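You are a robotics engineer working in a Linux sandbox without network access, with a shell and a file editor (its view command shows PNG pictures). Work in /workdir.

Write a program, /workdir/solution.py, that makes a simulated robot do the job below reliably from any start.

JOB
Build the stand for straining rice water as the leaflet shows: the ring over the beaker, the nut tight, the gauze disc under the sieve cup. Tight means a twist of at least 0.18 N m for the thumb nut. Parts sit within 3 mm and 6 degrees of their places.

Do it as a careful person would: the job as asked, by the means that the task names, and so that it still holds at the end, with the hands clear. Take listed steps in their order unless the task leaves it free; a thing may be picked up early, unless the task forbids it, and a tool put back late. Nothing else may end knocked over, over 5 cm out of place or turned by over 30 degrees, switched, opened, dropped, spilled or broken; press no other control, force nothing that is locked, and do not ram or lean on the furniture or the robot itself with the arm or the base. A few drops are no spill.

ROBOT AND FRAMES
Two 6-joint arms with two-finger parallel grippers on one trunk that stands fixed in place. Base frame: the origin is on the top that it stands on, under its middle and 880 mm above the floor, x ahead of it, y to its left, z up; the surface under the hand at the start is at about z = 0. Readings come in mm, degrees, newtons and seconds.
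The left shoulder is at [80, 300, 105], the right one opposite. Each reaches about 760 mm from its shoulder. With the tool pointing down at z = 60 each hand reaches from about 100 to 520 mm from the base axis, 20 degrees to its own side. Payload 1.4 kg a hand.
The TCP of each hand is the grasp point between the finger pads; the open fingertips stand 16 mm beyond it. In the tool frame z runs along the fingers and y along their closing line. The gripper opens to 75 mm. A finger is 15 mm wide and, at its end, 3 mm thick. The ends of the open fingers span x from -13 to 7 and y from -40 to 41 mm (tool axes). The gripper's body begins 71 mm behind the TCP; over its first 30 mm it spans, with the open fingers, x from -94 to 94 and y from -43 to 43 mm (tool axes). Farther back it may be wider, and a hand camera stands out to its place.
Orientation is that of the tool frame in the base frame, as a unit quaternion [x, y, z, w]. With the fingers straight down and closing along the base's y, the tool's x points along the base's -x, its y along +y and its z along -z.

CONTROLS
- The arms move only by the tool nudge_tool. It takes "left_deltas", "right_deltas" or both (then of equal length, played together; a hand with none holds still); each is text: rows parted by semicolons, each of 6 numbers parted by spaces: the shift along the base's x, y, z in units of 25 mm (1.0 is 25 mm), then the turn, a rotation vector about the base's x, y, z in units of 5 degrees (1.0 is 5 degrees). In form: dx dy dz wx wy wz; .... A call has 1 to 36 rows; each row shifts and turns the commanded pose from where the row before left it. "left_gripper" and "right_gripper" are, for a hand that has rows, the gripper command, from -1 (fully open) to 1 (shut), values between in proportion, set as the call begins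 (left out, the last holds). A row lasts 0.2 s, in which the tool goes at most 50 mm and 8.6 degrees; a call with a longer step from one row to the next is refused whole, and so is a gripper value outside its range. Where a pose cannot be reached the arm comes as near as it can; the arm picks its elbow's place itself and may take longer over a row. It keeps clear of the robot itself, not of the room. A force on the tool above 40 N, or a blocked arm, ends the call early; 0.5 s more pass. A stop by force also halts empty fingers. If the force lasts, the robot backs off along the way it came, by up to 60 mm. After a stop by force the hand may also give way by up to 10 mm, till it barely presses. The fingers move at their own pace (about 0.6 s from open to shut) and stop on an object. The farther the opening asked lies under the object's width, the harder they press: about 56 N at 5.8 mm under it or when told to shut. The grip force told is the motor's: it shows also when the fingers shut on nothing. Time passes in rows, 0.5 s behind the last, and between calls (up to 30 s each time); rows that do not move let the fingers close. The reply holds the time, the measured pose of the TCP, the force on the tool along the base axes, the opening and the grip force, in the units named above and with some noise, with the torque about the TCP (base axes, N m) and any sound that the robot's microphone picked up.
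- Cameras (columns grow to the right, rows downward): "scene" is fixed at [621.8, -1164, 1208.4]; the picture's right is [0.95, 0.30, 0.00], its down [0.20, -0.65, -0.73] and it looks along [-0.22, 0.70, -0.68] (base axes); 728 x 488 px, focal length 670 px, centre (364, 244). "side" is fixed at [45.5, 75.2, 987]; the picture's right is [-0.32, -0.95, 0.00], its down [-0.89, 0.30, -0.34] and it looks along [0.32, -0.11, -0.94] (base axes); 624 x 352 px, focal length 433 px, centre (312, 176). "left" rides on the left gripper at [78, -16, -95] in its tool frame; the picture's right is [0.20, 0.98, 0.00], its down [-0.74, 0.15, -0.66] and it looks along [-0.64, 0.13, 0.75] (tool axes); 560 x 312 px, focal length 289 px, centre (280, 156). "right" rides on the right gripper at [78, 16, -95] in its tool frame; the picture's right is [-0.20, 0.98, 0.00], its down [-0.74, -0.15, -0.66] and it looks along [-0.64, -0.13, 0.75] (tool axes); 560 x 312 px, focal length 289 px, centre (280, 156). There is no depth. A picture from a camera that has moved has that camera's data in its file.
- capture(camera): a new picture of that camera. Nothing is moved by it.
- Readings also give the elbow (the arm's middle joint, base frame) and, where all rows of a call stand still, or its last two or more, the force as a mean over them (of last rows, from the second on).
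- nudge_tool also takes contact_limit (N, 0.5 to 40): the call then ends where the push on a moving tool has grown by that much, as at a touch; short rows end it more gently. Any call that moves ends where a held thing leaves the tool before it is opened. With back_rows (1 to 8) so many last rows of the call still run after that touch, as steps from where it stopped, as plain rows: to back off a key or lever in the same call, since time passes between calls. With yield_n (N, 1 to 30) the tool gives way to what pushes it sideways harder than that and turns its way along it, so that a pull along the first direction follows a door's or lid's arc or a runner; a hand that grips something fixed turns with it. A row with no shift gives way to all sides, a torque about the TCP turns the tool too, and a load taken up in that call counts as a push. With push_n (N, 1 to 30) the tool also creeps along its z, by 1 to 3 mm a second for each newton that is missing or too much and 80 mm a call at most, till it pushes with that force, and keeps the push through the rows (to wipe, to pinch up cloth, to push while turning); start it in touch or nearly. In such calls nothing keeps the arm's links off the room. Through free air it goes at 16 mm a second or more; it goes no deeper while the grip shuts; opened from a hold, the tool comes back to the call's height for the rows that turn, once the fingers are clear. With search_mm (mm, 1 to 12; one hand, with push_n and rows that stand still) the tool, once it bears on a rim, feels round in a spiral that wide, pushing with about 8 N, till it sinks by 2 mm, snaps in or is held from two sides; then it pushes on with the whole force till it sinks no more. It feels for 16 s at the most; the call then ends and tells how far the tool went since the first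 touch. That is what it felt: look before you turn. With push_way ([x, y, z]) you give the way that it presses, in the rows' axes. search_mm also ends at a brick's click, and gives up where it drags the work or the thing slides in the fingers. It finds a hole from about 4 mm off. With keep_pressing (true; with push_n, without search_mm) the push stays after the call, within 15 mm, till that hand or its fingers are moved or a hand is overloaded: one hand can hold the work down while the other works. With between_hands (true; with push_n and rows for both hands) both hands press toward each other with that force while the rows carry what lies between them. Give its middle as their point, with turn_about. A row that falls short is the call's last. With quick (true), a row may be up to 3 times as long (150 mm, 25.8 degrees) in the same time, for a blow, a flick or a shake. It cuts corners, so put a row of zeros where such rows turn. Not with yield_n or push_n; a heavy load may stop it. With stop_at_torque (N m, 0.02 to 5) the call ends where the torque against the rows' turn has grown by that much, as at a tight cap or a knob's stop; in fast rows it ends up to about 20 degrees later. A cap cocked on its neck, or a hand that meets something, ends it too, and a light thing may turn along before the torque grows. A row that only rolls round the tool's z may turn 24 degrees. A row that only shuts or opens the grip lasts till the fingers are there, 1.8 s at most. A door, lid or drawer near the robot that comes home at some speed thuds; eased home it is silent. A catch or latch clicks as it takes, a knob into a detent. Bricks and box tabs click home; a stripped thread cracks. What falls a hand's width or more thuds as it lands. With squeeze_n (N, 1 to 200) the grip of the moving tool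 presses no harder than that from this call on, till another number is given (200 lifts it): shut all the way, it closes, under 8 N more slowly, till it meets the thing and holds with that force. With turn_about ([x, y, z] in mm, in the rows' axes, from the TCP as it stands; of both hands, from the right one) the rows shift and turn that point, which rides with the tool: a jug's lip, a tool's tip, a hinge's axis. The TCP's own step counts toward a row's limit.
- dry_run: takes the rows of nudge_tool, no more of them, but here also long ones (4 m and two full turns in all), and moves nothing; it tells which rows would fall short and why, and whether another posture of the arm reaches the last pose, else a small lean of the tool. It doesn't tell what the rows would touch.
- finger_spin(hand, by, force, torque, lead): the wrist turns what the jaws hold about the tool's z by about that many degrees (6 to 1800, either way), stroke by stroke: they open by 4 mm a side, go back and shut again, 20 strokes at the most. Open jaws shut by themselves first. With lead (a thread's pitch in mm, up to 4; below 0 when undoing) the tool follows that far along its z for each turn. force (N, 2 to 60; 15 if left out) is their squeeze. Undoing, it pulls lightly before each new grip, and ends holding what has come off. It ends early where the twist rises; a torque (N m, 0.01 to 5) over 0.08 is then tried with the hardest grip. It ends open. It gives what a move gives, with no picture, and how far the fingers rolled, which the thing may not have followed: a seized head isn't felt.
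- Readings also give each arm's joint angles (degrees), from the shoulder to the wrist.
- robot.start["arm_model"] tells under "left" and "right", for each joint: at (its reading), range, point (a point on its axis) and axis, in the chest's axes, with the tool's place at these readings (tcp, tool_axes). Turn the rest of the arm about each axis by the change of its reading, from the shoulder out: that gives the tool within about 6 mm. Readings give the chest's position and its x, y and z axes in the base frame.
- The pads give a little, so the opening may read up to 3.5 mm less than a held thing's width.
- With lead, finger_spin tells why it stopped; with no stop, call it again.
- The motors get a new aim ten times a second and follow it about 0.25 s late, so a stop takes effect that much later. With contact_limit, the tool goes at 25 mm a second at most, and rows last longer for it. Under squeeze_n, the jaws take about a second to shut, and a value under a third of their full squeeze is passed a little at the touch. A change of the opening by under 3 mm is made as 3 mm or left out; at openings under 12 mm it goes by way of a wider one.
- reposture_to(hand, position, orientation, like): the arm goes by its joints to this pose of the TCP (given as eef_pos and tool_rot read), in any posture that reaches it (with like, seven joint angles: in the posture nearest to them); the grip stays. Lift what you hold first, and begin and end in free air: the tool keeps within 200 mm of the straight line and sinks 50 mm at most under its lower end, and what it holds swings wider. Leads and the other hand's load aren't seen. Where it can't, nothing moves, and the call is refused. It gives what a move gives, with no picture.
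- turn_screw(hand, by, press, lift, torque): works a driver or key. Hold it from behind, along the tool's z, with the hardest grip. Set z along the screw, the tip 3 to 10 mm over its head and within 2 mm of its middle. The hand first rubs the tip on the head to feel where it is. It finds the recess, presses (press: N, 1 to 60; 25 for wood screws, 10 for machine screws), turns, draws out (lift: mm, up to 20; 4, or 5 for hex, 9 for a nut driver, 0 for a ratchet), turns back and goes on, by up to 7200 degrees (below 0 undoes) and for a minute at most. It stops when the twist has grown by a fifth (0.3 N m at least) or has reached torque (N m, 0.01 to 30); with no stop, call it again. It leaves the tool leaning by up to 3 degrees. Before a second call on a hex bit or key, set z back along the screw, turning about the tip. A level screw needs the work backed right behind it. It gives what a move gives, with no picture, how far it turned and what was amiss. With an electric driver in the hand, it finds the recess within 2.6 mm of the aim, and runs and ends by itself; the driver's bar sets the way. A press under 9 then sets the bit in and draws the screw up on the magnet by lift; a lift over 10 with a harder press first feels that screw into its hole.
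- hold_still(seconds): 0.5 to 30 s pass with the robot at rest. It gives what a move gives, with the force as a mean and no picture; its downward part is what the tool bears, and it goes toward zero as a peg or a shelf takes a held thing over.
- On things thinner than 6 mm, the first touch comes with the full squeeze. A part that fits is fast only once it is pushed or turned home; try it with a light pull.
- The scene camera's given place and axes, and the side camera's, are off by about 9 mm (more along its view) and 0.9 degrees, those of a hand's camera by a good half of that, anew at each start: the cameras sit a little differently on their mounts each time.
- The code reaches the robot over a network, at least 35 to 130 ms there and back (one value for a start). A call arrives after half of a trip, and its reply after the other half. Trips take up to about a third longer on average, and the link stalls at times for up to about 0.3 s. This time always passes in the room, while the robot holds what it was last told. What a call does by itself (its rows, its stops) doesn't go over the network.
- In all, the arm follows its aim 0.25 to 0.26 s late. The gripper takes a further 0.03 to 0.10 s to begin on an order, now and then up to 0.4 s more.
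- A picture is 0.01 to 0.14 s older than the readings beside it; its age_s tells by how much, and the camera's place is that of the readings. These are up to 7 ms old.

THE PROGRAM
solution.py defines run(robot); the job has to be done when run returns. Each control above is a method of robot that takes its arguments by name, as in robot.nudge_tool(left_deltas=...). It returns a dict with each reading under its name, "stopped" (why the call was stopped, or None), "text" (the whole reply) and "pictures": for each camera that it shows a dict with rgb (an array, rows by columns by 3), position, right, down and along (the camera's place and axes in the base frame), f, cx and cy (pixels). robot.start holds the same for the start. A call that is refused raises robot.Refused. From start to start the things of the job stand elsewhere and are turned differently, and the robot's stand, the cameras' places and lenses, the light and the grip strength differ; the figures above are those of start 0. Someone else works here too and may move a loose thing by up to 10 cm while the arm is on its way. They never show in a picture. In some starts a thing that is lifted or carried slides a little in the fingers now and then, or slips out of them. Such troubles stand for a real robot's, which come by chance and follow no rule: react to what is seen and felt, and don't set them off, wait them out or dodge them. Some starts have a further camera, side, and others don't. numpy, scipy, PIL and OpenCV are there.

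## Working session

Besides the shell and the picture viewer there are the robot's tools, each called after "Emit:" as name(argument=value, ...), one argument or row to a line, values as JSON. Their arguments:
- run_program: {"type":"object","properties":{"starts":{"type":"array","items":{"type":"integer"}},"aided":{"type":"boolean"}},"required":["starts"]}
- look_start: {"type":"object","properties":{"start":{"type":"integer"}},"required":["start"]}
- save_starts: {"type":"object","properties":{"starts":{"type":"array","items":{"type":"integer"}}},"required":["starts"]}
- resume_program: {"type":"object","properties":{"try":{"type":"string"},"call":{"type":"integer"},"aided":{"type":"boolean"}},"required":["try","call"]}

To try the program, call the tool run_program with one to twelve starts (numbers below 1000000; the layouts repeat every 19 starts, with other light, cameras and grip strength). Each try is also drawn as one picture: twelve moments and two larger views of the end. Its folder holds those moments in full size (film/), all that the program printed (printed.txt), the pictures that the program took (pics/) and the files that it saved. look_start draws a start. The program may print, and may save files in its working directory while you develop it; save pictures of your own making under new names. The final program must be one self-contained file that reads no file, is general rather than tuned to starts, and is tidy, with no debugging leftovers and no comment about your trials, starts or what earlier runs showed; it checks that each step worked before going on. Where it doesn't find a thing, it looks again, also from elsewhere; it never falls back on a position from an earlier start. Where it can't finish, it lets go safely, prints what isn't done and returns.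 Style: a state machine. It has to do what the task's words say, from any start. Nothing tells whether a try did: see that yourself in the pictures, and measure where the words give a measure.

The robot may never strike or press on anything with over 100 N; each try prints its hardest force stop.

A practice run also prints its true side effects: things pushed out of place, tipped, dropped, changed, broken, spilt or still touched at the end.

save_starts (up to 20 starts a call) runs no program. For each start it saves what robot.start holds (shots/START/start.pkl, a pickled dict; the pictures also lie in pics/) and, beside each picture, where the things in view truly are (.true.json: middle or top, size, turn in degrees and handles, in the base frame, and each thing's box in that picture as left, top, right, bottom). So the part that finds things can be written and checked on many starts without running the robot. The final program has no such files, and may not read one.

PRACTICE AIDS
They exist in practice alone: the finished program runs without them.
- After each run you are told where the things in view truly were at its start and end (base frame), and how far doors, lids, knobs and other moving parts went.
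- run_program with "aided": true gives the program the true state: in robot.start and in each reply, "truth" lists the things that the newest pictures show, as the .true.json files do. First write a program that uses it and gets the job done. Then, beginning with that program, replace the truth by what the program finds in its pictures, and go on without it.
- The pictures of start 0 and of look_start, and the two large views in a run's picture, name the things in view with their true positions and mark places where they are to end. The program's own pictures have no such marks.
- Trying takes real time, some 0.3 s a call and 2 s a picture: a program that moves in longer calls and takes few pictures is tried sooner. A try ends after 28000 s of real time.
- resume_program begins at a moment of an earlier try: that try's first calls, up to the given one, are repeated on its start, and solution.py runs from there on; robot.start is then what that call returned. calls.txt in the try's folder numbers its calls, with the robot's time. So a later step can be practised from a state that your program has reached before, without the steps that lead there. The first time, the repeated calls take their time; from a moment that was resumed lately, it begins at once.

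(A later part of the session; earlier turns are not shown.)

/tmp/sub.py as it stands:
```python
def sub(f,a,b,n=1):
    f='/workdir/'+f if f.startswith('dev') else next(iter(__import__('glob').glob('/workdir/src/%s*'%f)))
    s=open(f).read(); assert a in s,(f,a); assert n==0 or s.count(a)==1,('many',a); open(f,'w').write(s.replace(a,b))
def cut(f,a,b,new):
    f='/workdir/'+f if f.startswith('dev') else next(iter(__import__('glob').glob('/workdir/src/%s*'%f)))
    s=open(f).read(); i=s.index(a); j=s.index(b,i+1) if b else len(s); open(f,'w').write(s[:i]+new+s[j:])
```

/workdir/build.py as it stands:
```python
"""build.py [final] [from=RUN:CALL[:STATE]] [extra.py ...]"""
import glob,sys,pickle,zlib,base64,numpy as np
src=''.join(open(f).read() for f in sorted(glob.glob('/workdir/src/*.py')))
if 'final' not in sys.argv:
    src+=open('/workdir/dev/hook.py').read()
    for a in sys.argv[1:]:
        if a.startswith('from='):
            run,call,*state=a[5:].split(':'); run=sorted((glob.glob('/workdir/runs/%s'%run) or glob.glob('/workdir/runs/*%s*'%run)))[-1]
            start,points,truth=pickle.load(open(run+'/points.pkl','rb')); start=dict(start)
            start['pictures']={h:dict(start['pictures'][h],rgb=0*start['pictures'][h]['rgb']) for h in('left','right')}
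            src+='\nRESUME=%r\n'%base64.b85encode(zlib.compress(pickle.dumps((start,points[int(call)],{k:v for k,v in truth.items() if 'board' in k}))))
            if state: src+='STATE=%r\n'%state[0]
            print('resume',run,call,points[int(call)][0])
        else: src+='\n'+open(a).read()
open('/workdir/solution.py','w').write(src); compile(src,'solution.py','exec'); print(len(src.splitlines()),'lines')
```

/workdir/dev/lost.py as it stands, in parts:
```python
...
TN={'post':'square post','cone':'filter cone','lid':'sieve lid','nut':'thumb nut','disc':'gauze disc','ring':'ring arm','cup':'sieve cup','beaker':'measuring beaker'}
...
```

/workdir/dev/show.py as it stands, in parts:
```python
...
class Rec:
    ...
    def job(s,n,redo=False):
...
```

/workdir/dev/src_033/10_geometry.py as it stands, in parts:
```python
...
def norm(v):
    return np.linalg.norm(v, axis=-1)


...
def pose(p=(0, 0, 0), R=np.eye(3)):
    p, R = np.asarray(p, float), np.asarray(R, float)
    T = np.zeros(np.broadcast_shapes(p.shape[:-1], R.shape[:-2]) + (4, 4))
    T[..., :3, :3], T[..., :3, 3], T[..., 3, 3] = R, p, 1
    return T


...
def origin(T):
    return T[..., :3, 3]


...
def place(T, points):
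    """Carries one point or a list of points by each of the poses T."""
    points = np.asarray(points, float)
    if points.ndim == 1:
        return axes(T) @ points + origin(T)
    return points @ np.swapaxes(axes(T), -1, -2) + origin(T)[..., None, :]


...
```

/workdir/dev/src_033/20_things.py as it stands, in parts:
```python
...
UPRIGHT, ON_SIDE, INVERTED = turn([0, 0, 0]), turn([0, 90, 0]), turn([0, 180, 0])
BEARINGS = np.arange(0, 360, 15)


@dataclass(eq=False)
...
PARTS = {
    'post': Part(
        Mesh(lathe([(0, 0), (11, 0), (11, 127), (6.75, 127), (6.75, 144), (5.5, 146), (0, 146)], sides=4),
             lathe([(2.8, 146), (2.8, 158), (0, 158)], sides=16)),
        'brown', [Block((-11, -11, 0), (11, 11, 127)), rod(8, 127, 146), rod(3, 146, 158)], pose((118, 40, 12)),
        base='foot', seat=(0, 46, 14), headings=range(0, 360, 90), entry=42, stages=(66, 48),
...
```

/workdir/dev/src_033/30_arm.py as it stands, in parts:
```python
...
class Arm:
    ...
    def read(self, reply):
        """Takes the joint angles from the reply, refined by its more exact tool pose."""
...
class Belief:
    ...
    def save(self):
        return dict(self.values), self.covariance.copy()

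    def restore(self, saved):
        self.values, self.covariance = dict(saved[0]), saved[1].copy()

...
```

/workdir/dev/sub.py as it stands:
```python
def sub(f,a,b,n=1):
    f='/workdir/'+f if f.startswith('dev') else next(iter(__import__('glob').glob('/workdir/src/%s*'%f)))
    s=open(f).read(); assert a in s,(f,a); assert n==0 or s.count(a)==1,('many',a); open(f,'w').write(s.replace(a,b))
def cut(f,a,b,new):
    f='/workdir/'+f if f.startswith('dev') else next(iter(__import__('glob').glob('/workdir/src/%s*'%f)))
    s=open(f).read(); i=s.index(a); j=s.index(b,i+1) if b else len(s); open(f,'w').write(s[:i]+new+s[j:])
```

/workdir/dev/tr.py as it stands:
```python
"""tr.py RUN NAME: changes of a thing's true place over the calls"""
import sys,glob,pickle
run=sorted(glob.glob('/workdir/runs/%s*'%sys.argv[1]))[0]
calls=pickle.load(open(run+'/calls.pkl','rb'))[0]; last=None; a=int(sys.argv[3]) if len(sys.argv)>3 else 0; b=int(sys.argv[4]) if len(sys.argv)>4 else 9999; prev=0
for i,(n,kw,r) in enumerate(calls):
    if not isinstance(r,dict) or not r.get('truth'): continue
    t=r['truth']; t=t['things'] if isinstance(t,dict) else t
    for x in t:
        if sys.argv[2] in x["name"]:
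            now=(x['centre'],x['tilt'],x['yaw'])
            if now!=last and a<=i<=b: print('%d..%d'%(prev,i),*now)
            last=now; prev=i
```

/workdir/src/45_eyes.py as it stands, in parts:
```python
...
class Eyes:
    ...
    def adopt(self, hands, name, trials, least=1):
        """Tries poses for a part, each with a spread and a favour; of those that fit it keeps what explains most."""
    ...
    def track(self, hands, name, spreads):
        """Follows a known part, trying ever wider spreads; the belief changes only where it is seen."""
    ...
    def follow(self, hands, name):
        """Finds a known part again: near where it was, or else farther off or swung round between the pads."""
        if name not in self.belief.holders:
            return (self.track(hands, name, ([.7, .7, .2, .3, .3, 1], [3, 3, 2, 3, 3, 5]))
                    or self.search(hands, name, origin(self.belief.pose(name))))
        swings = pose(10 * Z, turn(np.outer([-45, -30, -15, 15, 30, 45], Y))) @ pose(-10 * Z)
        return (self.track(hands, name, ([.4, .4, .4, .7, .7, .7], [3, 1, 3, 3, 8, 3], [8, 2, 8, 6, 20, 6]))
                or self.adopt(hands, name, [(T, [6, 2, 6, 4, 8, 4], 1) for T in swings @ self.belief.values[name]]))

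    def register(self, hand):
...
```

```bash
cd /workdir && cat dev/alias.py; cat dev/cp.py; sed -n 1,200p src/30_arm.py | sed -n 90,240p
```

```text
exec(open("/workdir/dev/lost.py").read().rsplit("if __name__",1)[0])
for run in sys.argv[1:]:
  R=Rec(run)
  for n in [n for n in R.snaps if n['focus']=='beaker' and 'beaker' in n['holders']][:5]:
    j=R.job(n); b=j.belief; b.restore(n['after']); out=[]; keep=b.save()
    if 'beaker' not in b: continue
    c=np.array(n['truth'][TN['beaker']]['centre'])-np.array(n['truth']['strainer parts board']['centre'])*[1,1,0]
    for s in (0,-16,16):
        b.restore(keep); b.reset('beaker',b.values['beaker']@pose(s*Z),[1.5,1,1.5,1.5,1.5,1.5]); r=j.eyes.rate(n['hands'],'beaker')
        out.append('%d: %.2f m%.2f e%.0f'%(s,r,j.eyes.fit(n['hands'],['beaker']),norm(place(b.pose('beaker'),PARTS['beaker'].mesh.centre)-c)))
    print(run,n['call'],len(n['hands']),*out)
"""job at a checkpoint of a run"""
exec(open('/workdir/dev/show.py').read().split("if __name__")[0])
np.set_printoptions(precision=1,suppress=True,linewidth=200)
_h=open('/workdir/dev/hook.py').read(); exec(_h[_h.index('def resume('):_h.index('def state_hook')])
class Dummy:
    Refused=RuntimeError
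def at(run,call,state=None):
    start,P,T=pickle.load(open('/workdir/runs/%s/points.pkl'%run,'rb')); r=Dummy(); r.start=start; j=Job(r)
    k=max(c for c in P if c<=call); resume(j,P[k][1]); return j,P[k][0],k
        """The side of its backlash that each motor bears on, from -1 to 1."""
        return np.tanh((self.command - self.reading) / PLAY_WIDTH)

    def lead(self, factors=1, joints=None):
        """The friction of each joint along its present way, times the factors that were learnt for that way."""
        leads = (FRICTION + LOADING * (self.reading if joints is None else joints)[1]) * factors
        return self.way * np.where(self.way > 0, leads[1], leads[0])

    def rows(self, commands):
        """The joint commands as rows for nudge_tool, each with the command that it ends on."""
        rows, last = [], self.command
        for command in np.clip(commands, self.chain.low + .5, self.chain.high - .5):
            step = gap(*self.chain.tool(np.array([last, command])))
            count = int(max(norm(step[:3]) / 45, norm(step[3:]) / 7.8)) + 1
            joints = np.linspace(last, command, count + 1)
            tools = self.chain.tool(joints)
            for step, end in zip(gap(tools[:-1], tools[1:]) / [25, 25, 25, 5, 5, 5], joints[1:]):
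                rows.append((' '.join(f'{value:.5f}' for value in step), end))
            last = command
        return rows


# ------------------------------------------------------------------------------------------------------ belief

class Belief:
    """Gaussian estimate of the robot's place, the arms' and cameras' errors and the parts' poses.

    Each variable has six numbers. A pose comes with its sensitivity: its twist for a change of the variables.
    The pose of a held part is kept relative to the tool.
    """
    SLACK = np.array([.1, .15, .18, .25, .18, .12])

    def __init__(self, arms, start):
        self.arms = arms
        names = ['base', *itertools.product(HANDS, ('offset', 'slack', 'play', 'mount')), *PARTS]
        self.slots = {name: slice(6 * i, 6 * i + 6) for i, name in enumerate(names)}
        self.size = 6 * len(names)
        self.values, self.covariance, self.holders = {}, np.zeros((self.size, self.size)), {}
        self.seen_at, self.last_places = {hand: arm.reading for hand, arm in arms.items()}, {}
        self.reset('base', pose((-360, 0, 0)), [150, 150, 2, .1, .1, 1.5])
        for hand, arm in arms.items():
            self.reset((hand, 'offset'), np.zeros(6), [1, 1, 1.5, 2.5, 2.5, 2.5])
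            self.reset((hand, 'slack'), np.zeros(6), self.SLACK)
            self.reset((hand, 'play'), PLAY.copy(), [.1, .06, .08, .15, .12, .1])
            mount = inverse(arm.pose) @ View(start['pictures'][hand]).pose
            self.reset((hand, 'mount'), mount, [4, 4, 5, .5, .5, .5])

    def __contains__(self, name):
        return name in self.values or name in FIXTURES

    def reset(self, name, value, spread):
        slot = self.slots[name]
        self.values[name], self.covariance[slot], self.covariance[:, slot] = value, 0, 0
        self.widen(name, spread)

    def widen(self, name, spread):
        self.covariance[self.slots[name], self.slots[name]] += np.diag(np.square(spread))

    def sway(self, names, pivot, spread):
        """Allows for parts to have turned together about a point."""
        modes = np.zeros((self.size, 3))
        for name in names:
            modes[self.slots[name]] = np.vstack([-skew(origin(self.values[name]) - pivot) * RAD, np.eye(3)])
        self.covariance += modes @ modes.T * spread ** 2

    def forget(self, name):
        self.last_places[name] = place(self.pose(name), PARTS[name].mesh.centre)
        self.reset(name, None, np.zeros(6))
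        del self.values[name]
        self.holders.pop(name, None)

    def shift(self, step):
        for name, value in self.values.items():
            part = step[self.slots[name]]
            self.values[name] = moved(value, part) if value.ndim == 2 else value + part

    def save(self):
        return dict(self.values), self.covariance.copy()

    def restore(self, saved):
        self.values, self.covariance = dict(saved[0]), saved[1].copy()

    @contextlib.contextmanager
    def supposing(self, poses):
        """Takes parts to stand at other poses for a while."""
        values, self.values = self.values, {**self.values, **dict(poses)}
        try:
            yield
        finally:
            self.values = values

    def drift(self, hand):
        """Lets the posture-bound share of an arm's error fade and renew as far as the arm has moved."""
        travel = abs(self.arms[hand].reading - self.seen_at[hand])
        self.seen_at[hand] = self.arms[hand].reading
        keep, slot = np.exp(-(travel + travel.max()) / 120), self.slots[hand, 'slack']
        self.values[hand, 'slack'] = self.values[hand, 'slack'] * keep
        self.covariance[slot] *= keep[:, None]
        self.covariance[:, slot] *= keep
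        self.widen((hand, 'slack'), self.SLACK * np.sqrt(1 - keep ** 2) + .05 * ramp(travel, 0, .3))

    def bias(self, hand):
        return self.values[hand, 'offset'] + self.values[hand, 'slack']

    def joints(self, hand):
        arm = self.arms[hand]
        return arm.reading + self.bias(hand) - self.values[hand, 'play'] * arm.preload()

    def link(self, name, parent=None):
        outer, sensitivity = parent or (np.eye(4), np.zeros((6, self.size)))
        T, own = outer @ self.values[name], np.zeros((6, self.size))
```

```bash
cd /workdir && export OMP_NUM_THREADS=1 OPENBLAS_NUM_THREADS=1 && cp -r src dev/src_034 && python3 - <<'E'
exec(open('/workdir/dev/sub.py').read())
sub('45','''        return (self.track(hands, name, ([.4, .4, .4, .7, .7, .7], [3, 1, 3, 3, 8, 3], [8, 2, 8, 6, 20, 6]))
                or self.adopt(hands, name, [(T, [6, 2, 6, 4, 8, 4], 1) for T in swings @ self.belief.values[name]]))
''','''        seen = (self.track(hands, name, ([.4, .4, .4, .7, .7, .7], [3, 1, 3, 3, 8, 3], [8, 2, 8, 6, 20, 6]))
                or self.adopt(hands, name, [(T, [6, 2, 6, 4, 8, 4], 1) for T in swings @ self.belief.values[name]]))
        if seen and PARTS[name].lines is not None:
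            self.count_lines(hands, name)
        return seen

    def count_lines(self, hands, name):
        """Tries whether a clear part that is held fits better one printed line farther up or down."""
        before, T = self.belief.save(), self.belief.values[name]
        self.adopt(hands, name, [(T @ pose(shift * LINE_PITCH * Z), [1.5, 1, 1.5, 1.5, 1.5, 1.5], .9 if shift else 1)
                                 for shift in (0, -1, 1)], .5)
        if norm(origin(self.belief.values[name]) - origin(T)) < LINE_PITCH / 2:
            self.belief.restore(before)
''')
sub('20','''BEARINGS = np.arange(0, 360, 15)
''','''BEARINGS = np.arange(0, 360, 15)
LINE_PITCH = 16     # between the lines on the beaker
''')
E
cat > dev/alias2.py <<'E'
exec(open("/workdir/dev/lost.py").read().rsplit("if __name__",1)[0])
for run in sys.argv[1:]:
  R=Rec(run); out=[]
  for n in [n for n in R.snaps if n['focus']=='beaker' and 'beaker' in n['holders']][:6]:
    j=R.job(n); b=j.belief; b.restore(n['after'])
    if 'beaker' not in b: continue
    c=np.array(n['truth'][TN['beaker']]['centre'])-np.array(n['truth']['strainer parts board']['centre'])*[1,1,0]
    e=lambda: norm(place(b.pose('beaker'),PARTS['beaker'].mesh.centre)-c)
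    e0=e(); j.eyes.count_lines(n['hands'],'beaker'); out.append('%d:%.0f>%.0f'%(n['call'],e0,e()))
  print(run,*out)
E
python3 build.py && (python3 dev/alias2.py 034_start7{6,7,8,9} 034_start68 & python3 dev/alias2.py 034_start8{0,1,2,3,4}; wait)
```

```text
2588 lines
034_start80 119:2>2 122:1>1 149:0>0 154:1>1 162:1>1 170:0>0
034_start81 77:1>1 82:0>0 90:1>1 97:0>0
034_start82 76:1>1 81:1>1 89:1>1 96:0>0
034_start83 72:1>1 76:0>0 80:1>1 89:0>0
034_start84 79:1>1 84:1>1 89:0>0 96:1>1
034_start76 86:1>1 91:1>1 97:1>1 105:0>0
034_start77 80:1>1 85:16>1 87:17>1 94:17>1 108:16>1 117:16>1
034_start78 97:2>2 102:1>1 109:1>1 116:1>1
034_start79 71:1>1 76:1>1 79:1>1 86:1>1 94:1>1 100:1>1
034_start68 80:1>1 85:1>1 89:1>1 97:1>1
```

```bash
cd /workdir && export OMP_NUM_THREADS=1 OPENBLAS_NUM_THREADS=1 && ./L 034_start81 215 250 160 | head -50; python3 build.py from=034_start81:237:face_nut
```

```text
215 line l off [0.1 1.5 -2.7 0.3 0.4 0.1] F [2.8 -1.5 1.7] w 26.8
221 trim True 6 [0 -0.1 -0.6 0.1 0.3 -0.8]
223 look rl nut True misfit [-0.6 0.5 15.5 0.2 0.2 -0.8] slip [-0.6 0.2 1.1 0 0.4 0.1] TRUE [20 45 197] t1 y-63.0 err [0 0.2 -0.6] t1 | fix=0.42 fix=0.43 nut=0.
223 == insert ['nut'] t=435.7
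227 dip/press ((8.502804216100571), 3) [1.2 -0.5 6.2 1 1.3 -0.9]
229 look rl nut True misfit [0 -0.2 5.7 0.6 0.5 -0.9] slip [-0.6 0.2 1.1 0 -0.1 0.2] TRUE [22 44 187] t1 y-62.0 err [-0.3 0.3 -0.4] t2 | fix=0.43 fix=0.40 nut=0
229 == screw ['nut'] t=440.1
229 route r 2 to [-188 -428 202] [-30 -32 110 78 90 0]
232 swing -35 to -79.0 tcp [-1.47 2.99 10.97] F [-4.2 0.4 -0.5] T [0.01 -0.02 0.05] lag [-0.54 2.04 -1.39 1.63 -0.96 -1.86] w 26.8
234 jaws l (48,) 47.8
235 line l off [9 -6.1 7.7 -2.5 -5.3 0.3] F [-1 -0.7 -1.7] w 47.8
237 jaws l (75,) 74.8
237 == face_nut ['nut'] t=456.2
237 == recover ['nut'] t=456.2
237 == choose ['nut'] t=456.2
237 == face_nut ['nut'] t=456.2
237 == recover ['nut'] t=456.2
237 == choose ['nut'] t=456.2
237 == face_nut ['nut'] t=456.2
237 == recover ['nut'] t=456.2
237 == choose ['nut'] t=456.2
237 == face_nut ['nut'] t=456.2
237 == recover ['nut'] t=456.2
237 == choose ['nut'] t=456.2
237 == face_nut ['nut'] t=456.2
237 == recover ['nut'] t=456.2
237 == choose ['nut'] t=456.2
237 == face_nut ['nut'] t=456.2
237 == recover ['nut'] t=456.2
237 == choose ['nut'] t=456.2
237 == face_nut ['nut'] t=456.2
237 == recover ['nut'] t=456.2
237 == choose ['nut'] t=456.2
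237 == face_nut ['nut'] t=456.2
237 == recover ['nut'] t=456.2
237 == withdraw ['nut'] t=456.2
237 route l 2 to [-175 297 202] [-15 -32 110 78 90 0]
239 == report ['nut'] t=464.8
resume /workdir/runs/034_start81 237 withdraw
2591 lines
```

```bash
cd /workdir && python3 build.py
```

```text
2588 lines
```

Emit:
run_program(
  starts=[77,80],
  aided=true,
)

```text
start 77: the program ran to its end; ended at 1256 s after 710 calls; force stops 0; side effects: none; picture: runs/035_start77/film.png
truly, at the start (base frame, mm): square post middle [503.0, 35.0, 91.0], turned -90.0 degrees; measuring beaker middle [260.0, 171.0, 55.0], turned 144.0 degrees; ring arm middle [285.0, -5.0, 30.0], turned -90.0 degrees; filter cone middle [490.0, 150.0, 60.0], turned -90.0 degrees; gauze disc middle [360.0, 173.0, 21.0], turned -50.0 degrees; sieve cup middle [415.0, -157.0, 29.0], turned 0.0 degrees; sieve lid middle [255.0, -144.0, 28.0], turned 18.0 degrees; thumb nut middle [527.0, -127.0, 20.0], turned 135.0 degrees; saucepan middle [353.0, -321.0, 42.0], turned -175.0 degrees; kitchen scale middle [290.0, 315.0, 9.0], turned -88.0 degrees; kitchen scale tare button middle [206.0, 257.0, 19.0], slid to -0.0 (shut 0.0, open 2.0); plastic jar middle [455.0, 488.0, 309.0], turned -90.0 degrees; steel bowl middle [325.0, -565.0, 26.0], turned -90.0 degrees; stand foot middle [405.0, -5.0, 40.0], turned -90.0 degrees; strainer parts board middle [385.0, -5.0, 35.0], turned -90.0 degrees; funnel middle [615.0, -550.0, 41.0], turned -50.0 degrees
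truly, at the end (base frame, mm): square post middle [406.0, 40.0, 105.0], turned -90.0 degrees; measuring beaker middle [405.0, -34.0, 69.0], turned 141.0 degrees; ring arm middle [405.0, -10.0, 162.0], turned -91.0 degrees; filter cone middle [405.0, -33.0, 152.0], turned -105.0 degrees; gauze disc middle [405.0, -33.0, 174.0], turned -49.0 degrees; sieve cup middle [405.0, -56.0, 203.0], turned -89.0 degrees; sieve lid middle [405.0, -35.0, 229.0], turned 33.0 degrees; thumb nut middle [406.0, 39.0, 181.0], turned 119.0 degrees; kitchen scale tare button middle [206.0, 257.0, 19.0], slid to -0.0 (shut 0.0, open 2.0); kitchen scale middle [290.0, 315.0, 9.0], turned -88.0 degrees; saucepan middle [353.0, -321.0, 42.0], turned -175.0 degrees; steel bowl middle [325.0, -565.0, 26.0], turned -90.0 degrees; plastic jar middle [455.0, 488.0, 309.0], turned -90.0 degrees; stand foot middle [405.0, -5.0, 40.0], turned -90.0 degrees; strainer middle [303.0, -722.0, 20.0], turned -170.0 degrees; strainer parts board middle [385.0, -5.0, 35.0], turned -90.0 degrees
truly, parts that move: kitchen scale tare button slides from 0 (shut) to 2 (open) mm: -0 at the start, -0 to -0 on the way, -0 at the end
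The stand is built.
calls 711 pictures 134 cpu 192

start 80: the program ran to its end; ended at 1530 s after 793 calls; force stops 0; side effects: none; picture: runs/035_start80/film.png
truly, at the start (base frame, mm): square post middle [503.0, 35.0, 91.0], turned -90.0 degrees; measuring beaker middle [155.0, 100.0, 27.0], turned 101.0 degrees; ring arm middle [285.0, -5.0, 30.0], turned -90.0 degrees; filter cone middle [490.0, 150.0, 60.0], turned -90.0 degrees; gauze disc middle [382.0, 150.0, 21.0], turned -90.0 degrees; sieve cup middle [415.0, -157.0, 29.0], turned 0.0 degrees; sieve lid middle [269.0, -151.0, 28.0], turned -54.0 degrees; thumb nut middle [533.0, -104.0, 20.0], turned -168.0 degrees; saucepan middle [353.0, -321.0, 42.0], turned -175.0 degrees; kitchen scale middle [290.0, 315.0, 9.0], turned -88.0 degrees; kitchen scale tare button middle [206.0, 257.0, 19.0], slid to -0.0 (shut 0.0, open 2.0); plastic jar middle [455.0, 488.0, 309.0], turned -90.0 degrees; steel bowl middle [325.0, -565.0, 26.0], turned -90.0 degrees; stand foot middle [405.0, -5.0, 40.0], turned -90.0 degrees; strainer parts board middle [385.0, -5.0, 35.0], turned -90.0 degrees; funnel middle [615.0, -550.0, 41.0], turned -50.0 degrees
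truly, at the end (base frame, mm): square post middle [405.0, 40.0, 105.0], turned -90.0 degrees; measuring beaker middle [405.0, -32.0, 69.0], turned -31.0 degrees; ring arm middle [405.0, -10.0, 162.0], turned -91.0 degrees; filter cone middle [404.0, -34.0, 152.0], turned -102.0 degrees; gauze disc middle [404.0, -34.0, 174.0], turned -92.0 degrees; sieve cup middle [403.0, -57.0, 203.0], turned -90.0 degrees; sieve lid middle [402.0, -36.0, 229.0], turned -52.0 degrees; thumb nut middle [405.0, 39.0, 181.0], turned 174.0 degrees; kitchen scale tare button middle [206.0, 257.0, 19.0], slid to -0.0 (shut 0.0, open 2.0); kitchen scale middle [290.0, 315.0, 9.0], turned -88.0 degrees; saucepan middle [353.0, -321.0, 42.0], turned -175.0 degrees; steel bowl middle [325.0, -565.0, 26.0], turned -90.0 degrees; plastic jar middle [455.0, 488.0, 309.0], turned -90.0 degrees; stand foot middle [405.0, -5.0, 40.0], turned -90.0 degrees; strainer parts board middle [385.0, -5.0, 35.0], turned -90.0 degrees; strainer middle [303.0, -722.0, 20.0], turned -170.0 degrees
truly, parts that move: kitchen scale tare button slides from 0 (shut) to 2 (open) mm: -0 at the start, -0 to -0 on the way, -0 at the end
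beaker: not where it was thought to be
beaker: the left arm fell short
The stand is built.
calls 794 pictures 146 cpu 275
```

```bash
cd /workdir && export OMP_NUM_THREADS=1 OPENBLAS_NUM_THREADS=1 && cat dev/fin.py; python3 dev/fin.py 035; python3 dev/fin.py 033; python3 dev/fin.py 032; ./S 035
```

```text
"""fin.py RUN...: last true offsets from the nominal places"""
import pickle,glob,numpy as np,sys
N={'square post':(20,46,105),'measuring beaker':(20,-28,68.5),'ring arm':(20,-3.5,163),'thumb nut':(20,46,181),'filter cone':(20,-28,153),'gauze disc':(20,-28,174.5),'sieve cup':(20,-50.1,204),'sieve lid':(20,-28,229.5)}
for d in sorted(sum((glob.glob('/workdir/runs/%s*'%a) for a in sys.argv[1:]),[])):
    T=pickle.load(open(d+'/points.pkl','rb'))[2]
    if 'strainer parts board' not in T: continue
    b=np.array(T['strainer parts board']['centre'])*[1,1,0]
    print(d[-11:],' '.join('%s(%s)%s'%(k.split()[k!='ring arm'][:4],','.join('%.0f'%v for v in np.array(T[k]['centre'])-b-n),'y%d'%T[k]['yaw'] if k in('ring arm','sieve cup') else '') for k,n in N.items() if k in T).replace('-0','0'))
035_start77 post(1,-1,0) beak(0,-1,0) ring(0,-2,-1)y-91 nut(1,-2,0) cone(0,0,-1) disc(0,0,0) cup(0,-1,-1)y-89 lid(0,-2,0)
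035_start80 post(0,-1,0) beak(0,1,0) ring(0,-2,-1)y-91 nut(0,-2,0) cone(-1,-1,-1) disc(-1,-1,0) cup(-2,-2,-1)y-90 lid(-3,-3,0)
033_start64 post(1,-1,0) beak(0,0,0) ring(0,-2,-1)y-91 nut(1,-2,0) cone(0,-1,-1) disc(0,-1,0) cup(0,-1,-1)y-89 lid(0,0,0)
033_start65 post(0,-1,0) beak(0,-1,0) ring(0,-2,-1)y-91 nut(0,-2,0) cone(-1,-1,-1) disc(0,-1,0) cup(-1,-1,-1)y-89 lid(-1,-1,0)
033_start68 post(0,0,0) beak(-1,0,0) ring(89,-150,-134)y-89 nut(88,-55,-161) cone(85,183,-93) disc(-51,190,-154) cup(8,-98,-172)y-3 lid(-122,-113,-202)
033_start69 post(1,-1,0) beak(0,0,0) ring(0,-2,-1)y-91 nut(1,-2,0) cone(0,0,-1) disc(0,0,0) cup(0,0,-1)y-89 lid(0,1,0)
033_start70 post(1,-1,0) beak(0,1,0) ring(1,-2,-1)y-91 nut(1,-2,0) cone(0,0,-1) disc(0,-1,0) cup(0,-1,-1)y-91 lid(0,-1,0)
033_start71 post(1,-1,0) beak(0,0,0) ring(0,-2,-1)y-91 nut(1,-2,0) cone(0,0,-1) disc(0,-1,0) cup(0,-1,-1)y-90 lid(0,-2,0)
033_start72 post(0,0,0) beak(-1,0,0) ring(0,0,-1)y-91 nut(0,-1,0) cone(-1,0,-1) disc(-1,-1,0) cup(-2,0,-1)y-90 lid(-2,0,0)
033_start73 post(1,-1,0) beak(-1,0,0) ring(0,-2,-1)y-90 nut(1,-2,0) cone(0,0,-1) disc(1,0,0) cup(0,-1,-1)y-90 lid(1,0,0)
033_start74 post(1,0,0) beak(-1,0,0) ring(0,-2,-1)y-91 nut(1,-1,0) cone(0,0,-1) disc(1,-1,0) cup(2,-1,-1)y-88 lid(2,0,0)
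033_start75 post(0,-1,0) beak(-1,0,0) ring(0,-2,-1)y-91 nut(0,-2,0) cone(-1,-1,-1) disc(0,-1,0) cup(-1,-2,-1)y-89 lid(-1,-1,0)
032_start55 post(1,0,0) beak(0,0,0) ring(0,0,-1)y-91 nut(1,-1,0) cone(-1,-1,-1) disc(0,-1,0) cup(-1,-1,-1)y-90 lid(0,-1,0)
032_start59 post(1,-1,0) beak(-1,1,0) ring(0,-2,-1)y-91 nut(1,-2,0) cone(-1,-1,-1) disc(-1,-1,0) cup(0,-1,-1)y-89 lid(1,-1,0)
032_start60 post(0,-1,0) beak(-1,0,0) ring(0,-2,-1)y-90 nut(0,-2,0) cone(0,-1,-1) disc(0,-1,0) cup(-1,-1,-1)y-92 lid(0,-1,0)
032_start61 post(1,-1,0) beak(1,1,0) ring(0,-2,-1)y-91 nut(1,-2,0) cone(0,-1,-1) disc(0,-1,0) cup(0,-1,-1)y-89 lid(-1,0,0)
032_start62 post(1,-1,0) beak(0,0,0) ring(0,-2,-1)y-91 nut(1,-2,0) cone(-1,-2,-1) disc(-1,-1,0) cup(-2,-3,-1)y-88 lid(-3,-4,0)
032_start63 post(1,-1,0) beak(0,-1,0) ring(0,-2,-1)y-91 nut(1,-2,0) cone(-1,-1,-1) disc(0,-1,0) cup(-1,-1,-1)y-90 lid(0,-1,0)
032_start64 post(0,-1,0) beak(-1,-1,0) ring(0,-2,-1)y-90 nut(106,-179,-161) cone(85,183,-93) disc(-27,218,-154) cup(59,-81,-175)y-6 lid(-120,-124,-202)
032_start65 post(0,-1,0) beak(0,0,0) ring(0,-2,-1)y-90 nut(-57,-113,-154) cone(85,183,-93) disc(-23,183,-154) cup(12,-104,-175)y-11 lid(-181,-120,-204)
032_start66 post(1,-1,0) beak(0,-1,0) ring(0,-2,-1)y-91 nut(1,-2,0) cone(-1,-1,-1) disc(0,-2,0) cup(0,-2,-1)y-91 lid(0,-2,0)
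032_start67 post(0,-1,0) beak(-1,-1,0) ring(0,-2,-1)y-91 nut(0,-2,0) cone(-1,-1,-1) disc(-1,0,0) cup(-2,-1,-1)y-90 lid(-1,0,0)
# 035_start77 The stand is built. | calls 711 pictures 134 cpu 192
   55 post[0.2 0.1 0.2 1.1]; 103 beaker[1.2 0.5 0.1 0]; 149 ring[0.1 0.4 1.4 1.5]; 172 SET_DOWN; 463 nut[0.2 0.6 0.1 0]; 517 cone[0.8 0.4 0.4 0]; 574 disc[0.7 0 1.9 0]; 597 SET_DOWN; 650 cup[2.7 0.3 0.6 0.4]; 696 lid[0.9 0.4 0.2 0]
# 035_start80 beaker: not where it was thought to be | beaker: the left arm fell short | The stand is built. | calls 794 pictures 146 cpu 275
   4 SEEK; 57 post[0.1 0.2 0.3 0.9]; 74 RECOVER; 74 SEEK; 105 RECOVER; 119 SET_DOWN; 172 beaker[0.9 0.6 0.2 0]; 227 ring[2.1 0.4 2.2 0.5]; 251 SET_DOWN; 522 nut[0.6 0.6 0.7 0]; 576 cone[0.6 0.5 0.8 0]; 632 disc[0.9 0.9 0.5 0]; 657 SET_DOWN; 726 cup[0.5 0.3 0.2 0.8]; 779 lid[1.9 0.6 0.1 0]
```

View /workdir/runs/035_start80/film.png

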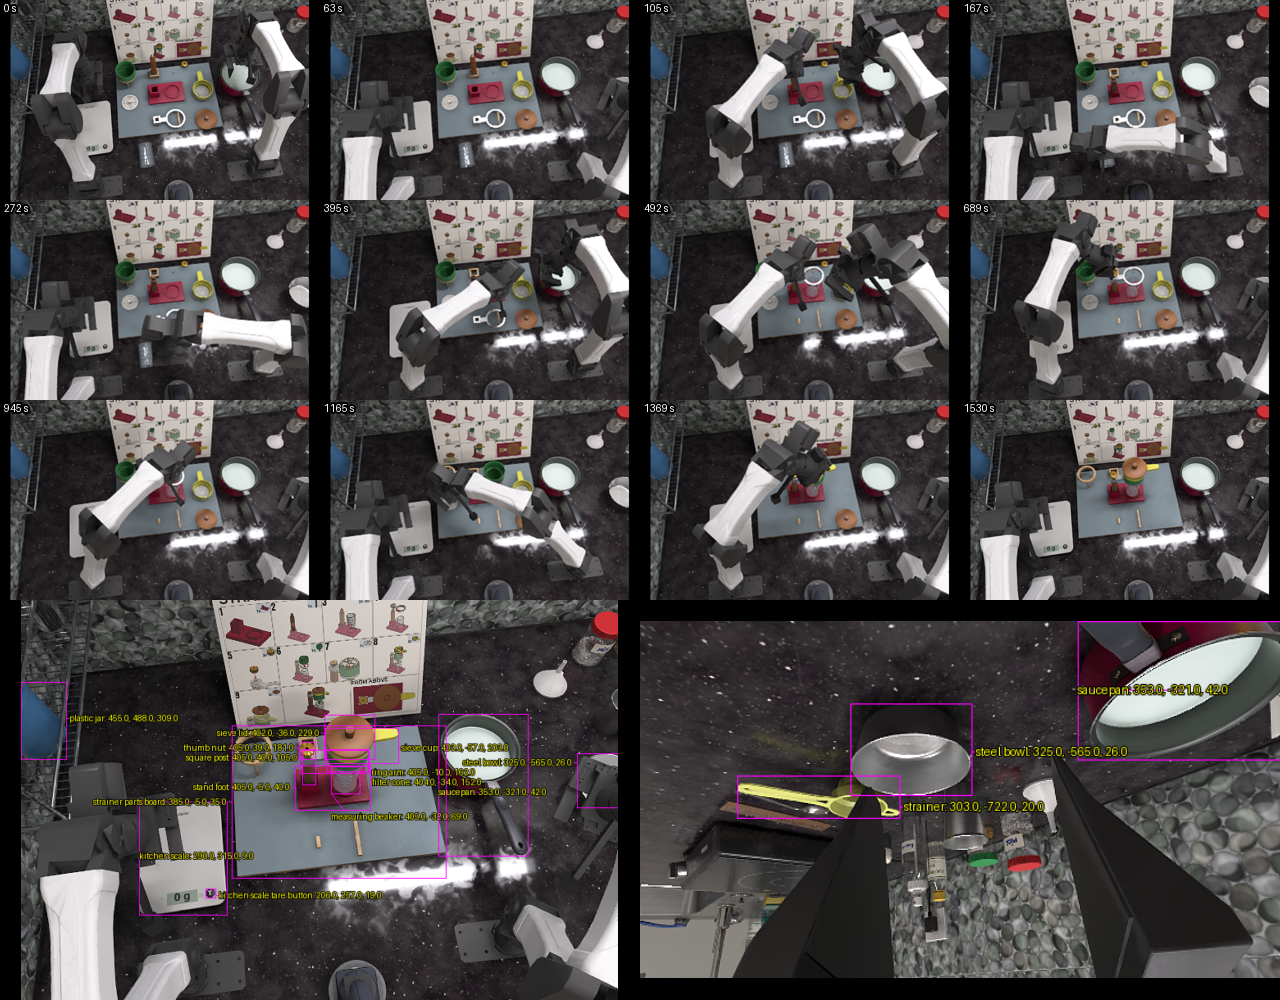

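```bash
cd /workdir && export OMP_NUM_THREADS=1 OPENBLAS_NUM_THREADS=1 && ./L 035_start80 700 800 190 | grep -v route; python3 dev/tr.py 035_start80 'sieve cup' | tail -12;  python3 dev/tr.py 035_start80 'filter cone' | tail -12
```

```text
704 dip/press ((9.13822537380716), 4) [1.4 -0.7 -0.2 1.5 1.9 0.1]
706 dip/press (4,) [1.6 -2.6 -1.5 1.2 1.6 -0.1]
707 look l cup True misfit [1.5 -1.5 -0.4 1 0.9 -0.3] slip [-0.1 0 -0.3 -0.1 0.1 0.6] TRUE [21 -54 203] t2 y-89.0 err [0.5 -0.3 -1] t2 | fix=0.48 cup=0.60(1.8)
707 == centre ['cup'] t=1381.4
711 trim False 4 [-1 -0.9 1.4 0.3 0 0.4]
711 == release ['cup'] t=1386.2
712 jaws l (26,) 25.7
713 line l off [-0.2 2 3.5 -0.3 -0.3 0.1] F [-2.4 1.5 -2.7] w 25.7
715 jaws l (75,) 74.6
715 == check ['cup'] t=1391.4
716 look l cup True at [20.1 -28.8 186.1 0.3 0.3 -88.9] TRUE [19 -51 203] t1 y-89.0 err [1.6 -0.1 -0.1] t0 | fix=0.63 cup=0.65(2.0)
721 look r cup True at [19 -28.7 186 0.6 0.5 -89.1] TRUE [19 -51 203] t1 y-89.0 err [0.3 0 -0.3] t1 | fix=0.50 cup=0.60(1.8)
726 look l cup True at [19 -29.1 186 0.5 0.4 -89.2] TRUE [19 -51 203] t1 y-89.0 err [0.3 -0.4 -0.2] t1 | fix=0.56 cup=0.56(1.7)
726 DONE cup [0.5 0.3 0.2 0.8] TRUE [19 -51 203] t1 y-89.0 err [0.3 -0.4 -0.2] t1
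726 == advance ['cup'] t=1417.5
728 == choose ['cup'] t=1424.7
728 plan left pitch 40 bearing -60 > -44 
728 == approach ['lid'] t=1424.7
731 look l lid None at [-116 -146 12.4 -0.4 0 -0.2] TRUE [-116 -146 28] t0 y-54.0 err [0 0.1 -0.1] t0 | fix=0.56
734 look l lid True at [-116 -146.6 12.4 -0.5 -0.2 -0.4] TRUE [-116 -146 28] t0 y-54.0 err [0 -0.5 -0.1] t1 | fix=0.63 lid=0.67(2.0)
734 search lid True [-115.9 -146.9 12.3 -0.7 -0.3 -2.1] TRUE [-116 -146 28] t0 y-54.0 err [0.1 -0.7 -0.2] t1 | lid=0.11(0.3) lid=0.14(0.4) lid=0.12(0.4) lid=0.21(0.6) lid=0.07(0.2) lid=0.09(
734 == grasp ['lid'] t=1435.5
736 jaws l (40,) 39.5
737 line l off [-1.7 0.8 -4.1 0.4 0.2 0] F [0 1.1 2.1] w 39.5
741 trim True 4 [-1.3 -0.2 2.8 -0.3 -0.6 0.1]
742 look l lid True at [-116.2 -146.8 12.6 -0.7 -0.3 -0.3] TRUE [-116 -146 28] t0 y-54.0 err [-0.3 -0.6 0.1] t1 | fix=0.49 lid=0.53(1.6)
743 line l off [-4 5.1 -2.1 0.6 0.4 -0.2] F [-1.2 1.2 0.9] w 39.5
746 trim True 3 [0.3 -0.5 -1.4 -0.6 -0.5 0.3]
747 jaws l (0, 30) 16.4
747 == lift ['lid'] t=1452.3
748 line l off [1.1 -1.7 -1.5 0 -0.1 -0.1] F [-0.6 -0.1 -1.4] w 16.4
749 look l lid True misfit [-133.9 -119.8 -176.7 -1.4 -0.6 -16.3] slip [-0.6 0.3 -1.6 0.3 0.4 0.1] TRUE [-116 -148 51] t0 y-54.0 err [1 -0.4 0.9] t1 | fix=0.48 lid=0.38(1.1) lid=0.38(1.1) li
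749 == carry ['lid'] t=1454.3
749 plan left pitch 40 bearing -60 > -59 
753 == align ['lid'] t=1469.8
755 look rl lid True misfit [-1.5 1.5 30.9 -0.3 -0.9 0.4] slip [0 0.1 0.3 -0.2 0.1 -0.1] TRUE [17 -29 259] t1 y-52.0 err [1.5 0.6 0.1] t1 | fix=0.48 fix=0.48 lid=0.43(1.3) cup=0.48 cup=0.47
757 line l off [-1.2 1.7 -3.4 0.7 0.7 0.1] F [2.5 -3 2.7] w 16.4
759 trim True 2 [-0.5 -0.1 1.2 -0.2 0.1 -0.1]
761 look rl lid True misfit [-1.7 1.5 13 0.1 0.2 0.3] slip [0.1 0.1 0.3 -0.2 0.3 -0.1] TRUE [18 -29 241] t1 y-53.0 err [0.8 0.2 0.1] t1 | fix=0.51 fix=0.44 lid=0.45(1.3) cup=0.49 cup=0.48
761 == insert ['lid'] t=1475.4
765 dip/press ((9.977615242935656), 4) [0.9 -1 -0.3 1 1.4 0.3]
767 dip/press (4,) [1.9 0.6 0.1 0.9 1.1 0.5]
769 look rl lid True misfit [0.4 -0.4 0.6 0.1 0.3 1] slip [0.1 0.2 0.6 -0.5 -0.8 0] TRUE [21 -32 228] t1 y-52.0 err [0.3 0.5 0.6] t1 | fix=0.51 fix=0.40 fix=0.55 lid=0.53(1.6) cup=0.63 cup=0
769 == centre ['lid'] t=1482.4
773 trim False 4 [-0.2 -2 -0.5 0.6 -0.5 0.4]
773 == release ['lid'] t=1487.7
774 jaws l (40,) 40.3
775 line l off [3.3 0.4 3 -0.3 -0.8 0.1] F [-2.8 2.5 -4.3] w 40.3
777 jaws l (75,) 74.9
777 == check ['lid'] t=1492.8
779 look rl lid True at [17.8 -30.5 213.2 0.9 -0.3 1.1] TRUE [17 -31 229] t1 y-52.0 err [0.7 0.2 -0.3] t1 | fix=0.54 fix=0.62 lid=0.68(2.1)
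779 DONE lid [1.9 0.6 0.1 0] TRUE [17 -31 229] t1 y-52.0 err [0.7 0.2 -0.3] t1
779 == advance ['lid'] t=1492.8
783 == review ['lid'] t=1506.2
786 look r None None | fix=0.42
791 look l None None | fix=0.51
791 == withdraw ['lid'] t=1524.0
793 == report ['lid'] t=1529.5
703..704 [405.0, -57.0, 204.0] 3 -89.0
704..705 [406.0, -58.0, 203.0] 2 -89.0
705..706 [406.0, -59.0, 203.0] 2 -89.0
708..709 [405.0, -55.0, 207.0] 2 -89.0
709..710 [404.0, -54.0, 205.0] 2 -89.0
710..711 [403.0, -55.0, 204.0] 2 -89.0
711..712 [404.0, -56.0, 203.0] 1 -89.0
744..745 [404.0, -58.0, 203.0] 1 -91.0
764..765 [405.0, -58.0, 203.0] 1 -91.0
770..771 [403.0, -56.0, 203.0] 1 -90.0
771..772 [405.0, -56.0, 203.0] 1 -89.0
773..774 [403.0, -57.0, 203.0] 1 -90.0
615..616 [406.0, -35.0, 152.0] 1 -104.0
616..617 [404.0, -35.0, 152.0] 1 -103.0
704..705 [405.0, -35.0, 152.0] 1 -103.0
708..709 [404.0, -33.0, 152.0] 1 -103.0
709..710 [404.0, -32.0, 153.0] 0 -103.0
710..711 [403.0, -33.0, 153.0] 0 -103.0
711..712 [404.0, -33.0, 152.0] 1 -103.0
744..745 [404.0, -34.0, 152.0] 1 -103.0
764..765 [405.0, -35.0, 152.0] 1 -103.0
765..766 [404.0, -34.0, 152.0] 1 -102.0
769..770 [404.0, -34.0, 152.0] 1 -103.0
770..771 [404.0, -34.0, 152.0] 1 -102.0
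```

```bash
cd /workdir && cat src/60_move.py
```

```text
# ------------------------------------------------------------------------------------------------------ motion

def eased(count):
    """Shares of a way that start and end gently."""
    return (1 - np.cos(np.arange(1, count + 1) / count * np.pi)) / 2


class Mover:
    """Moves the arms in joint space, leading each joint by its friction."""
    SUBSETS = np.array(list(itertools.product((0, 1), repeat=6)))[1:]
    SCATTER = np.array([.08, .2, .3, .12, .08, .15])        # of the smallest step of each joint
    REST = np.array([.55, .1, .05, .3, .55, .55])           # share of the lead that keeps a joint still

    def __init__(self, robot, arms, belief, planner):
        self.robot, self.arms, self.belief, self.planner = robot, arms, belief, planner

    def read(self, reply):
        for arm in self.arms.values():
            arm.read(reply)

    def command(self, hand, T):
        """Sets the commanded pose anew, in the base frame."""
        arm = self.arms[hand]
        self.read(self.robot.reposture_to(hand=hand, position=origin(T).tolist(), like=arm.posture,
                                          orientation=Rotation.from_matrix(axes(T)).as_quat().tolist()))
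        arm.command, arm.rows_sent = arm.chain.solve(T, arm.reading)[0], 0

    def anchor(self, hand):
        """Takes up the command again from where the tool is, after the robot has changed it."""
        arm = self.arms[hand]
        arm.command = arm.reading.copy()
        with contextlib.suppress(self.robot.Refused):
            self.command(hand, arm.pose)
        arm.way = np.sign(arm.command - arm.reading)

    def refresh(self, hand):
        """Gives the command anew as a pose, so that the errors of many rows don't add up."""
        if self.arms[hand].rows_sent > 10:
            with contextlib.suppress(self.robot.Refused):
                self.command(hand, self.arms[hand].chain.tool(self.holding_still(hand)))

    def send(self, hand, commands, **options):
        arm = self.arms[hand]
        rows = arm.rows(commands)
        for first in range(0, len(rows), 36):
            texts, ends = zip(*rows[first:first + 36])
            reply = self.robot.nudge_tool(**{hand + '_deltas': '; '.join(texts)}, **options)
            arm.command, arm.rows_sent = ends[-1], arm.rows_sent + len(ends)
            self.read(reply)
            if reply['stopped'] or 'out of reach' in reply['text']:
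                self.anchor(hand)
                if 'stop_at_torque' in options and 'torque' in (reply['stopped'] or ''):
                    raise Resistance
                if reply['stopped']:
                    raise Setback(reply['stopped'])
                raise NoWay(f'the {hand} arm fell short')

    def holding_still(self, hand, share=REST):
        arm = self.arms[hand]
        return self.belief.joints(hand) - self.belief.bias(hand) + share * arm.lead(arm.sliding)

    def jaws(self, hand, opening, squeeze=None):
        """Opens the fingers so far, or shuts them with that squeeze, with the arm's joints at rest."""
        options = {hand + '_gripper': float(1 - 2 * opening / WIDEST)}
        if squeeze:
            options['squeeze_n'] = squeeze
        if abs(self.holding_still(hand) - self.arms[hand].command).max() > 1:
            self.send(hand, [self.holding_still(hand)] * 2)
        self.send(hand, [self.arms[hand].command], **options)

    def effort(self, hand, joints, point, forces):
        """How far the commands must lead the joints for forces at a point of the tool."""
        base, chain = self.belief.values['base'], self.arms[hand].chain
        J = axes(base) @ chain.jacobian(joints, place(chain.tool(joints), point))[1][:3]
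        return forces @ J / RAD / 1000 / STIFFNESS

    def follow(self, hand, path, free=True, force=0, **options):
        """Goes along true postures; in free air it learns the joints' friction from where they end."""
        arm, bias = self.arms[hand], self.belief.bias(hand)
        if free:
            self.refresh(hand)
        anchor = turning = self.belief.joints(hand)
        commands = []
        for i, joints in enumerate(path):
            ahead = path[min(i + 1, len(path) - 1)] - anchor
            way = np.where(abs(ahead) > .12, np.sign(ahead), arm.way)
            turning, arm.way = np.where(way != arm.way, anchor, turning), way
            starting = (abs(anchor - turning) < .3) & (abs(path[-1] - turning) > .3) & (i < len(path) - 1)
            anchor = np.where((joints - anchor) * way > 0, joints, anchor)
            lead = arm.lead(arm.sliding * np.where(starting, arm.sticking, 1), joints)
            lead *= np.where(abs(path - turning).max(0) > .12, 1, self.REST)
            commands.append(anchor - bias + lead + self.effort(hand, joints, (0, 0, 0), -force * Z))
        self.send(hand, commands, **options)
        lags = arm.command + bias - self.belief.joints(hand)
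        if free and abs(lags).max() > 5:
            self.anchor(hand)
            raise Setback(f'the {hand} arm is held up')
        for j in np.flatnonzero(free & (abs(anchor - turning) > 1.5)):
            side = int(arm.way[j] > 0)
            arm.sliding[side, j] += .3 * (np.clip(lags[j] / arm.lead()[j], .4, 2.2) - arm.sliding[side, j])

    def travel(self, hand, goal, pace=24):
        """Goes to a posture by a free way, at about that many mm a row."""
        corners = self.planner.route(hand, goal)
        lengths = np.r_[0, np.cumsum(norm(np.diff(corners, axis=0) * [6, 6, 5, 4, 4, 4]))]
        marks = eased(int(lengths[-1] / pace) + 3) * lengths[-1]
        self.follow(hand, np.array([np.interp(marks, lengths, column) for column in corners.T]).T)

    def visit(self, hand, postures):
        """Goes to the first of the postures that there is a free way to; tells whether there is one."""
        for joints in postures:
            with contextlib.suppress(NoWay):
                self.travel(hand, joints)
                return True
        return False

    def reach(self, hand, goal, pace=24):
        joints, margin = self.planner.solve(hand, goal)
        if margin < 1:
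            raise Setback(f'out of the {hand} arm\'s reach')
        self.travel(hand, joints, pace)

    def glide(self, hand, poses, **options):
        """Goes through tool poses, or as near to them as the joints' limits allow."""
        self.follow(hand, self.planner.solve(hand, poses, self.belief.joints(hand), 0)[0], **options)

    def line(self, hand, goal, pace=6, free=True):
        """Moves the tool straight to a pose."""
        tool = self.belief.pose(hand)
        step = gap(tool, goal)
        shares = eased(int(max(norm(step[:3]), 3 * norm(step[3:])) / pace) + 3)
        self.glide(hand, moved(tool, np.outer(shares, step)), free=free)

    def swing(self, hand, centre, angle, goal=None, pace=8, **options):
        """Turns the tool about the upright through a point, blending into the goal if there is one."""
        shares = eased(int(abs(angle) / pace) + 2)
        turns = yawed(angle * shares, centre) @ pose(-centre)
        tool = self.belief.pose(hand)
        step = np.zeros(6) if goal is None else gap(tool, inverse(turns[-1]) @ goal)
        self.glide(hand, turns @ moved(tool, np.outer(shares, step)), **options)

    def jacobian(self, hand, key):
        """Shift of a point of the tool, and the tool's turn, for one degree of each joint."""
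        base, chain, joints = self.belief.values['base'], self.arms[hand].chain, self.belief.joints(hand)
        J = chain.jacobian(joints, place(chain.tool(joints), key))[1]
        return np.vstack([axes(base) @ J[:3], axes(base) @ J[3:]])

    def miss(self, hand, goal, key):
        """The step that brings a point of the tool, and the tool's axes, to where they are at the goal."""
        tool = self.belief.pose(hand)
        return np.r_[place(goal, key) - place(tool, key), gap(tool, goal)[3:]]

    def trim(self, hand, goal, key, weights, rounds=8):
        """Steps the fewest joints till each weighted miss is under 1; key is the tool's point that counts."""
        arm = self.arms[hand]
        for _ in range(rounds):
            before, miss = self.belief.joints(hand), weights @ self.miss(hand, goal, key)
            if abs(miss).max() < 1:
                return True
            self.refresh(hand)
            J = weights @ self.jacobian(hand, key) * self.SUBSETS[:, None]
            Jt = np.swapaxes(J, 1, 2)
            steps = np.linalg.solve(Jt @ J + .1 * np.eye(6), (Jt @ miss)[..., None])[..., 0]
            scatter = (norm(Jt) * (self.SCATTER + .2 * np.minimum(abs(steps), 1))) ** 2
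            caution = .5 if abs(miss[3:]).max() < 1.2 else .1       # a turn is worth a rougher step
            step = steps[np.argmin(norm((J @ steps[..., None])[..., 0] - miss) ** 2 + caution * scatter.sum(1))]
            active, large = abs(step) > .02, abs(step) > .7
            arm.way = np.where(active, np.sign(step), arm.way)
            rest, slide = self.holding_still(hand), self.holding_still(hand, 1) + step
            kick = self.holding_still(hand, 0) + arm.lead(arm.sliding * arm.sticking) + np.where(large, step, 2 * step)
            commands = [np.where(large, kick, rest), np.where(large, slide, np.where(active, kick, rest)),
                        np.where(large, slide, rest + step)]
            self.send(hand, commands + [rest + step] * int(large.any()))
            short = (before + step - self.belief.joints(hand)) * arm.way
            for j in np.flatnonzero(active):
                at, lead, stuck = (int(arm.way[j] > 0), j), abs(arm.lead()[j]), short[j] > .7 * abs(step[j])
                if stuck or not large[j]:
                    change = (np.clip(short[j], -.4, .25) + .2 * stuck) / lead / arm.sliding[at]
                    arm.sticking[at] = np.clip(arm.sticking[at] + change, .8, 2.4)
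                else:
                    arm.sliding[at] = np.clip(arm.sliding[at] + .7 * min(short[j], .2) / lead, .4, 2.2)
        return abs(weights @ self.miss(hand, goal, key)).max() < 1

    def arc(self, hand, key):
        """How a point of the tool moves for each mm that the shoulder joint alone lowers it."""
        shift = self.jacobian(hand, key)[:3, 1]
        return shift / -shift[2]

    def dip(self, hand, key, depth, force):
        """Lowers the tool by the shoulder joint alone, so that the other joints' friction keeps its way exact.

        Tells whether it got that deep before the push rose to the force.
        """
        arm = self.arms[hand]
        end = self.belief.joints(hand)[1] - depth / self.jacobian(hand, key)[2, 1]
        arm.way[1] = 1
        lead = arm.lead(arm.sliding)[1]
        most = 1.35 * lead + self.effort(hand, self.belief.joints(hand), key, -force * Z)[1]
        command = self.holding_still(hand)
        command[1] = self.holding_still(hand, .8)[1]
        for _ in range(12):
            left, here = end - self.belief.joints(hand)[1], self.holding_still(hand, 0)[1]
            if left < .1 or command[1] - here > most:
                break
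            step = np.eye(6)[1] * np.clip(here + lead + left - command[1], .25, .7)
            self.send(hand, [command + step / 2, command + step])
            command = command + step
        return end - self.belief.joints(hand)[1] < .2

    def feel_in(self, hand, radius):
        """Lets the robot feel for a hole under what the hand holds."""
        self.read(self.robot.nudge_tool(**{hand + '_deltas': '0 0 0 0 0 0; 0 0 0 0 0 0'}, push_n=6,
                                        push_way=[0, 0, -1], search_mm=radius))
        self.anchor(hand)

    def press(self, hand, key, force, wiggle=0):
        """Pushes a point of the tool straight down for a moment, if asked with a sideways force that circles."""
        arm = self.arms[hand]
        forces = np.outer([.35, .7, 1, 1], -force * Z)
        if wiggle:
            forces = np.vstack([forces, np.tile(circle(wiggle, -force, 6), (2, 1)), forces[-1]])
        sinking = np.linalg.lstsq(self.jacobian(hand, key), np.r_[-Z, 0, 0, 0], rcond=None)[0]
        arm.way = np.sign(sinking)
        start = self.holding_still(hand, ramp(abs(sinking), 0, .05))
        with contextlib.suppress(NoWay):
            self.send(hand, start + self.effort(hand, self.belief.joints(hand), key, forces))
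        self.send(hand, [self.holding_still(hand, .3)] * 2)
```

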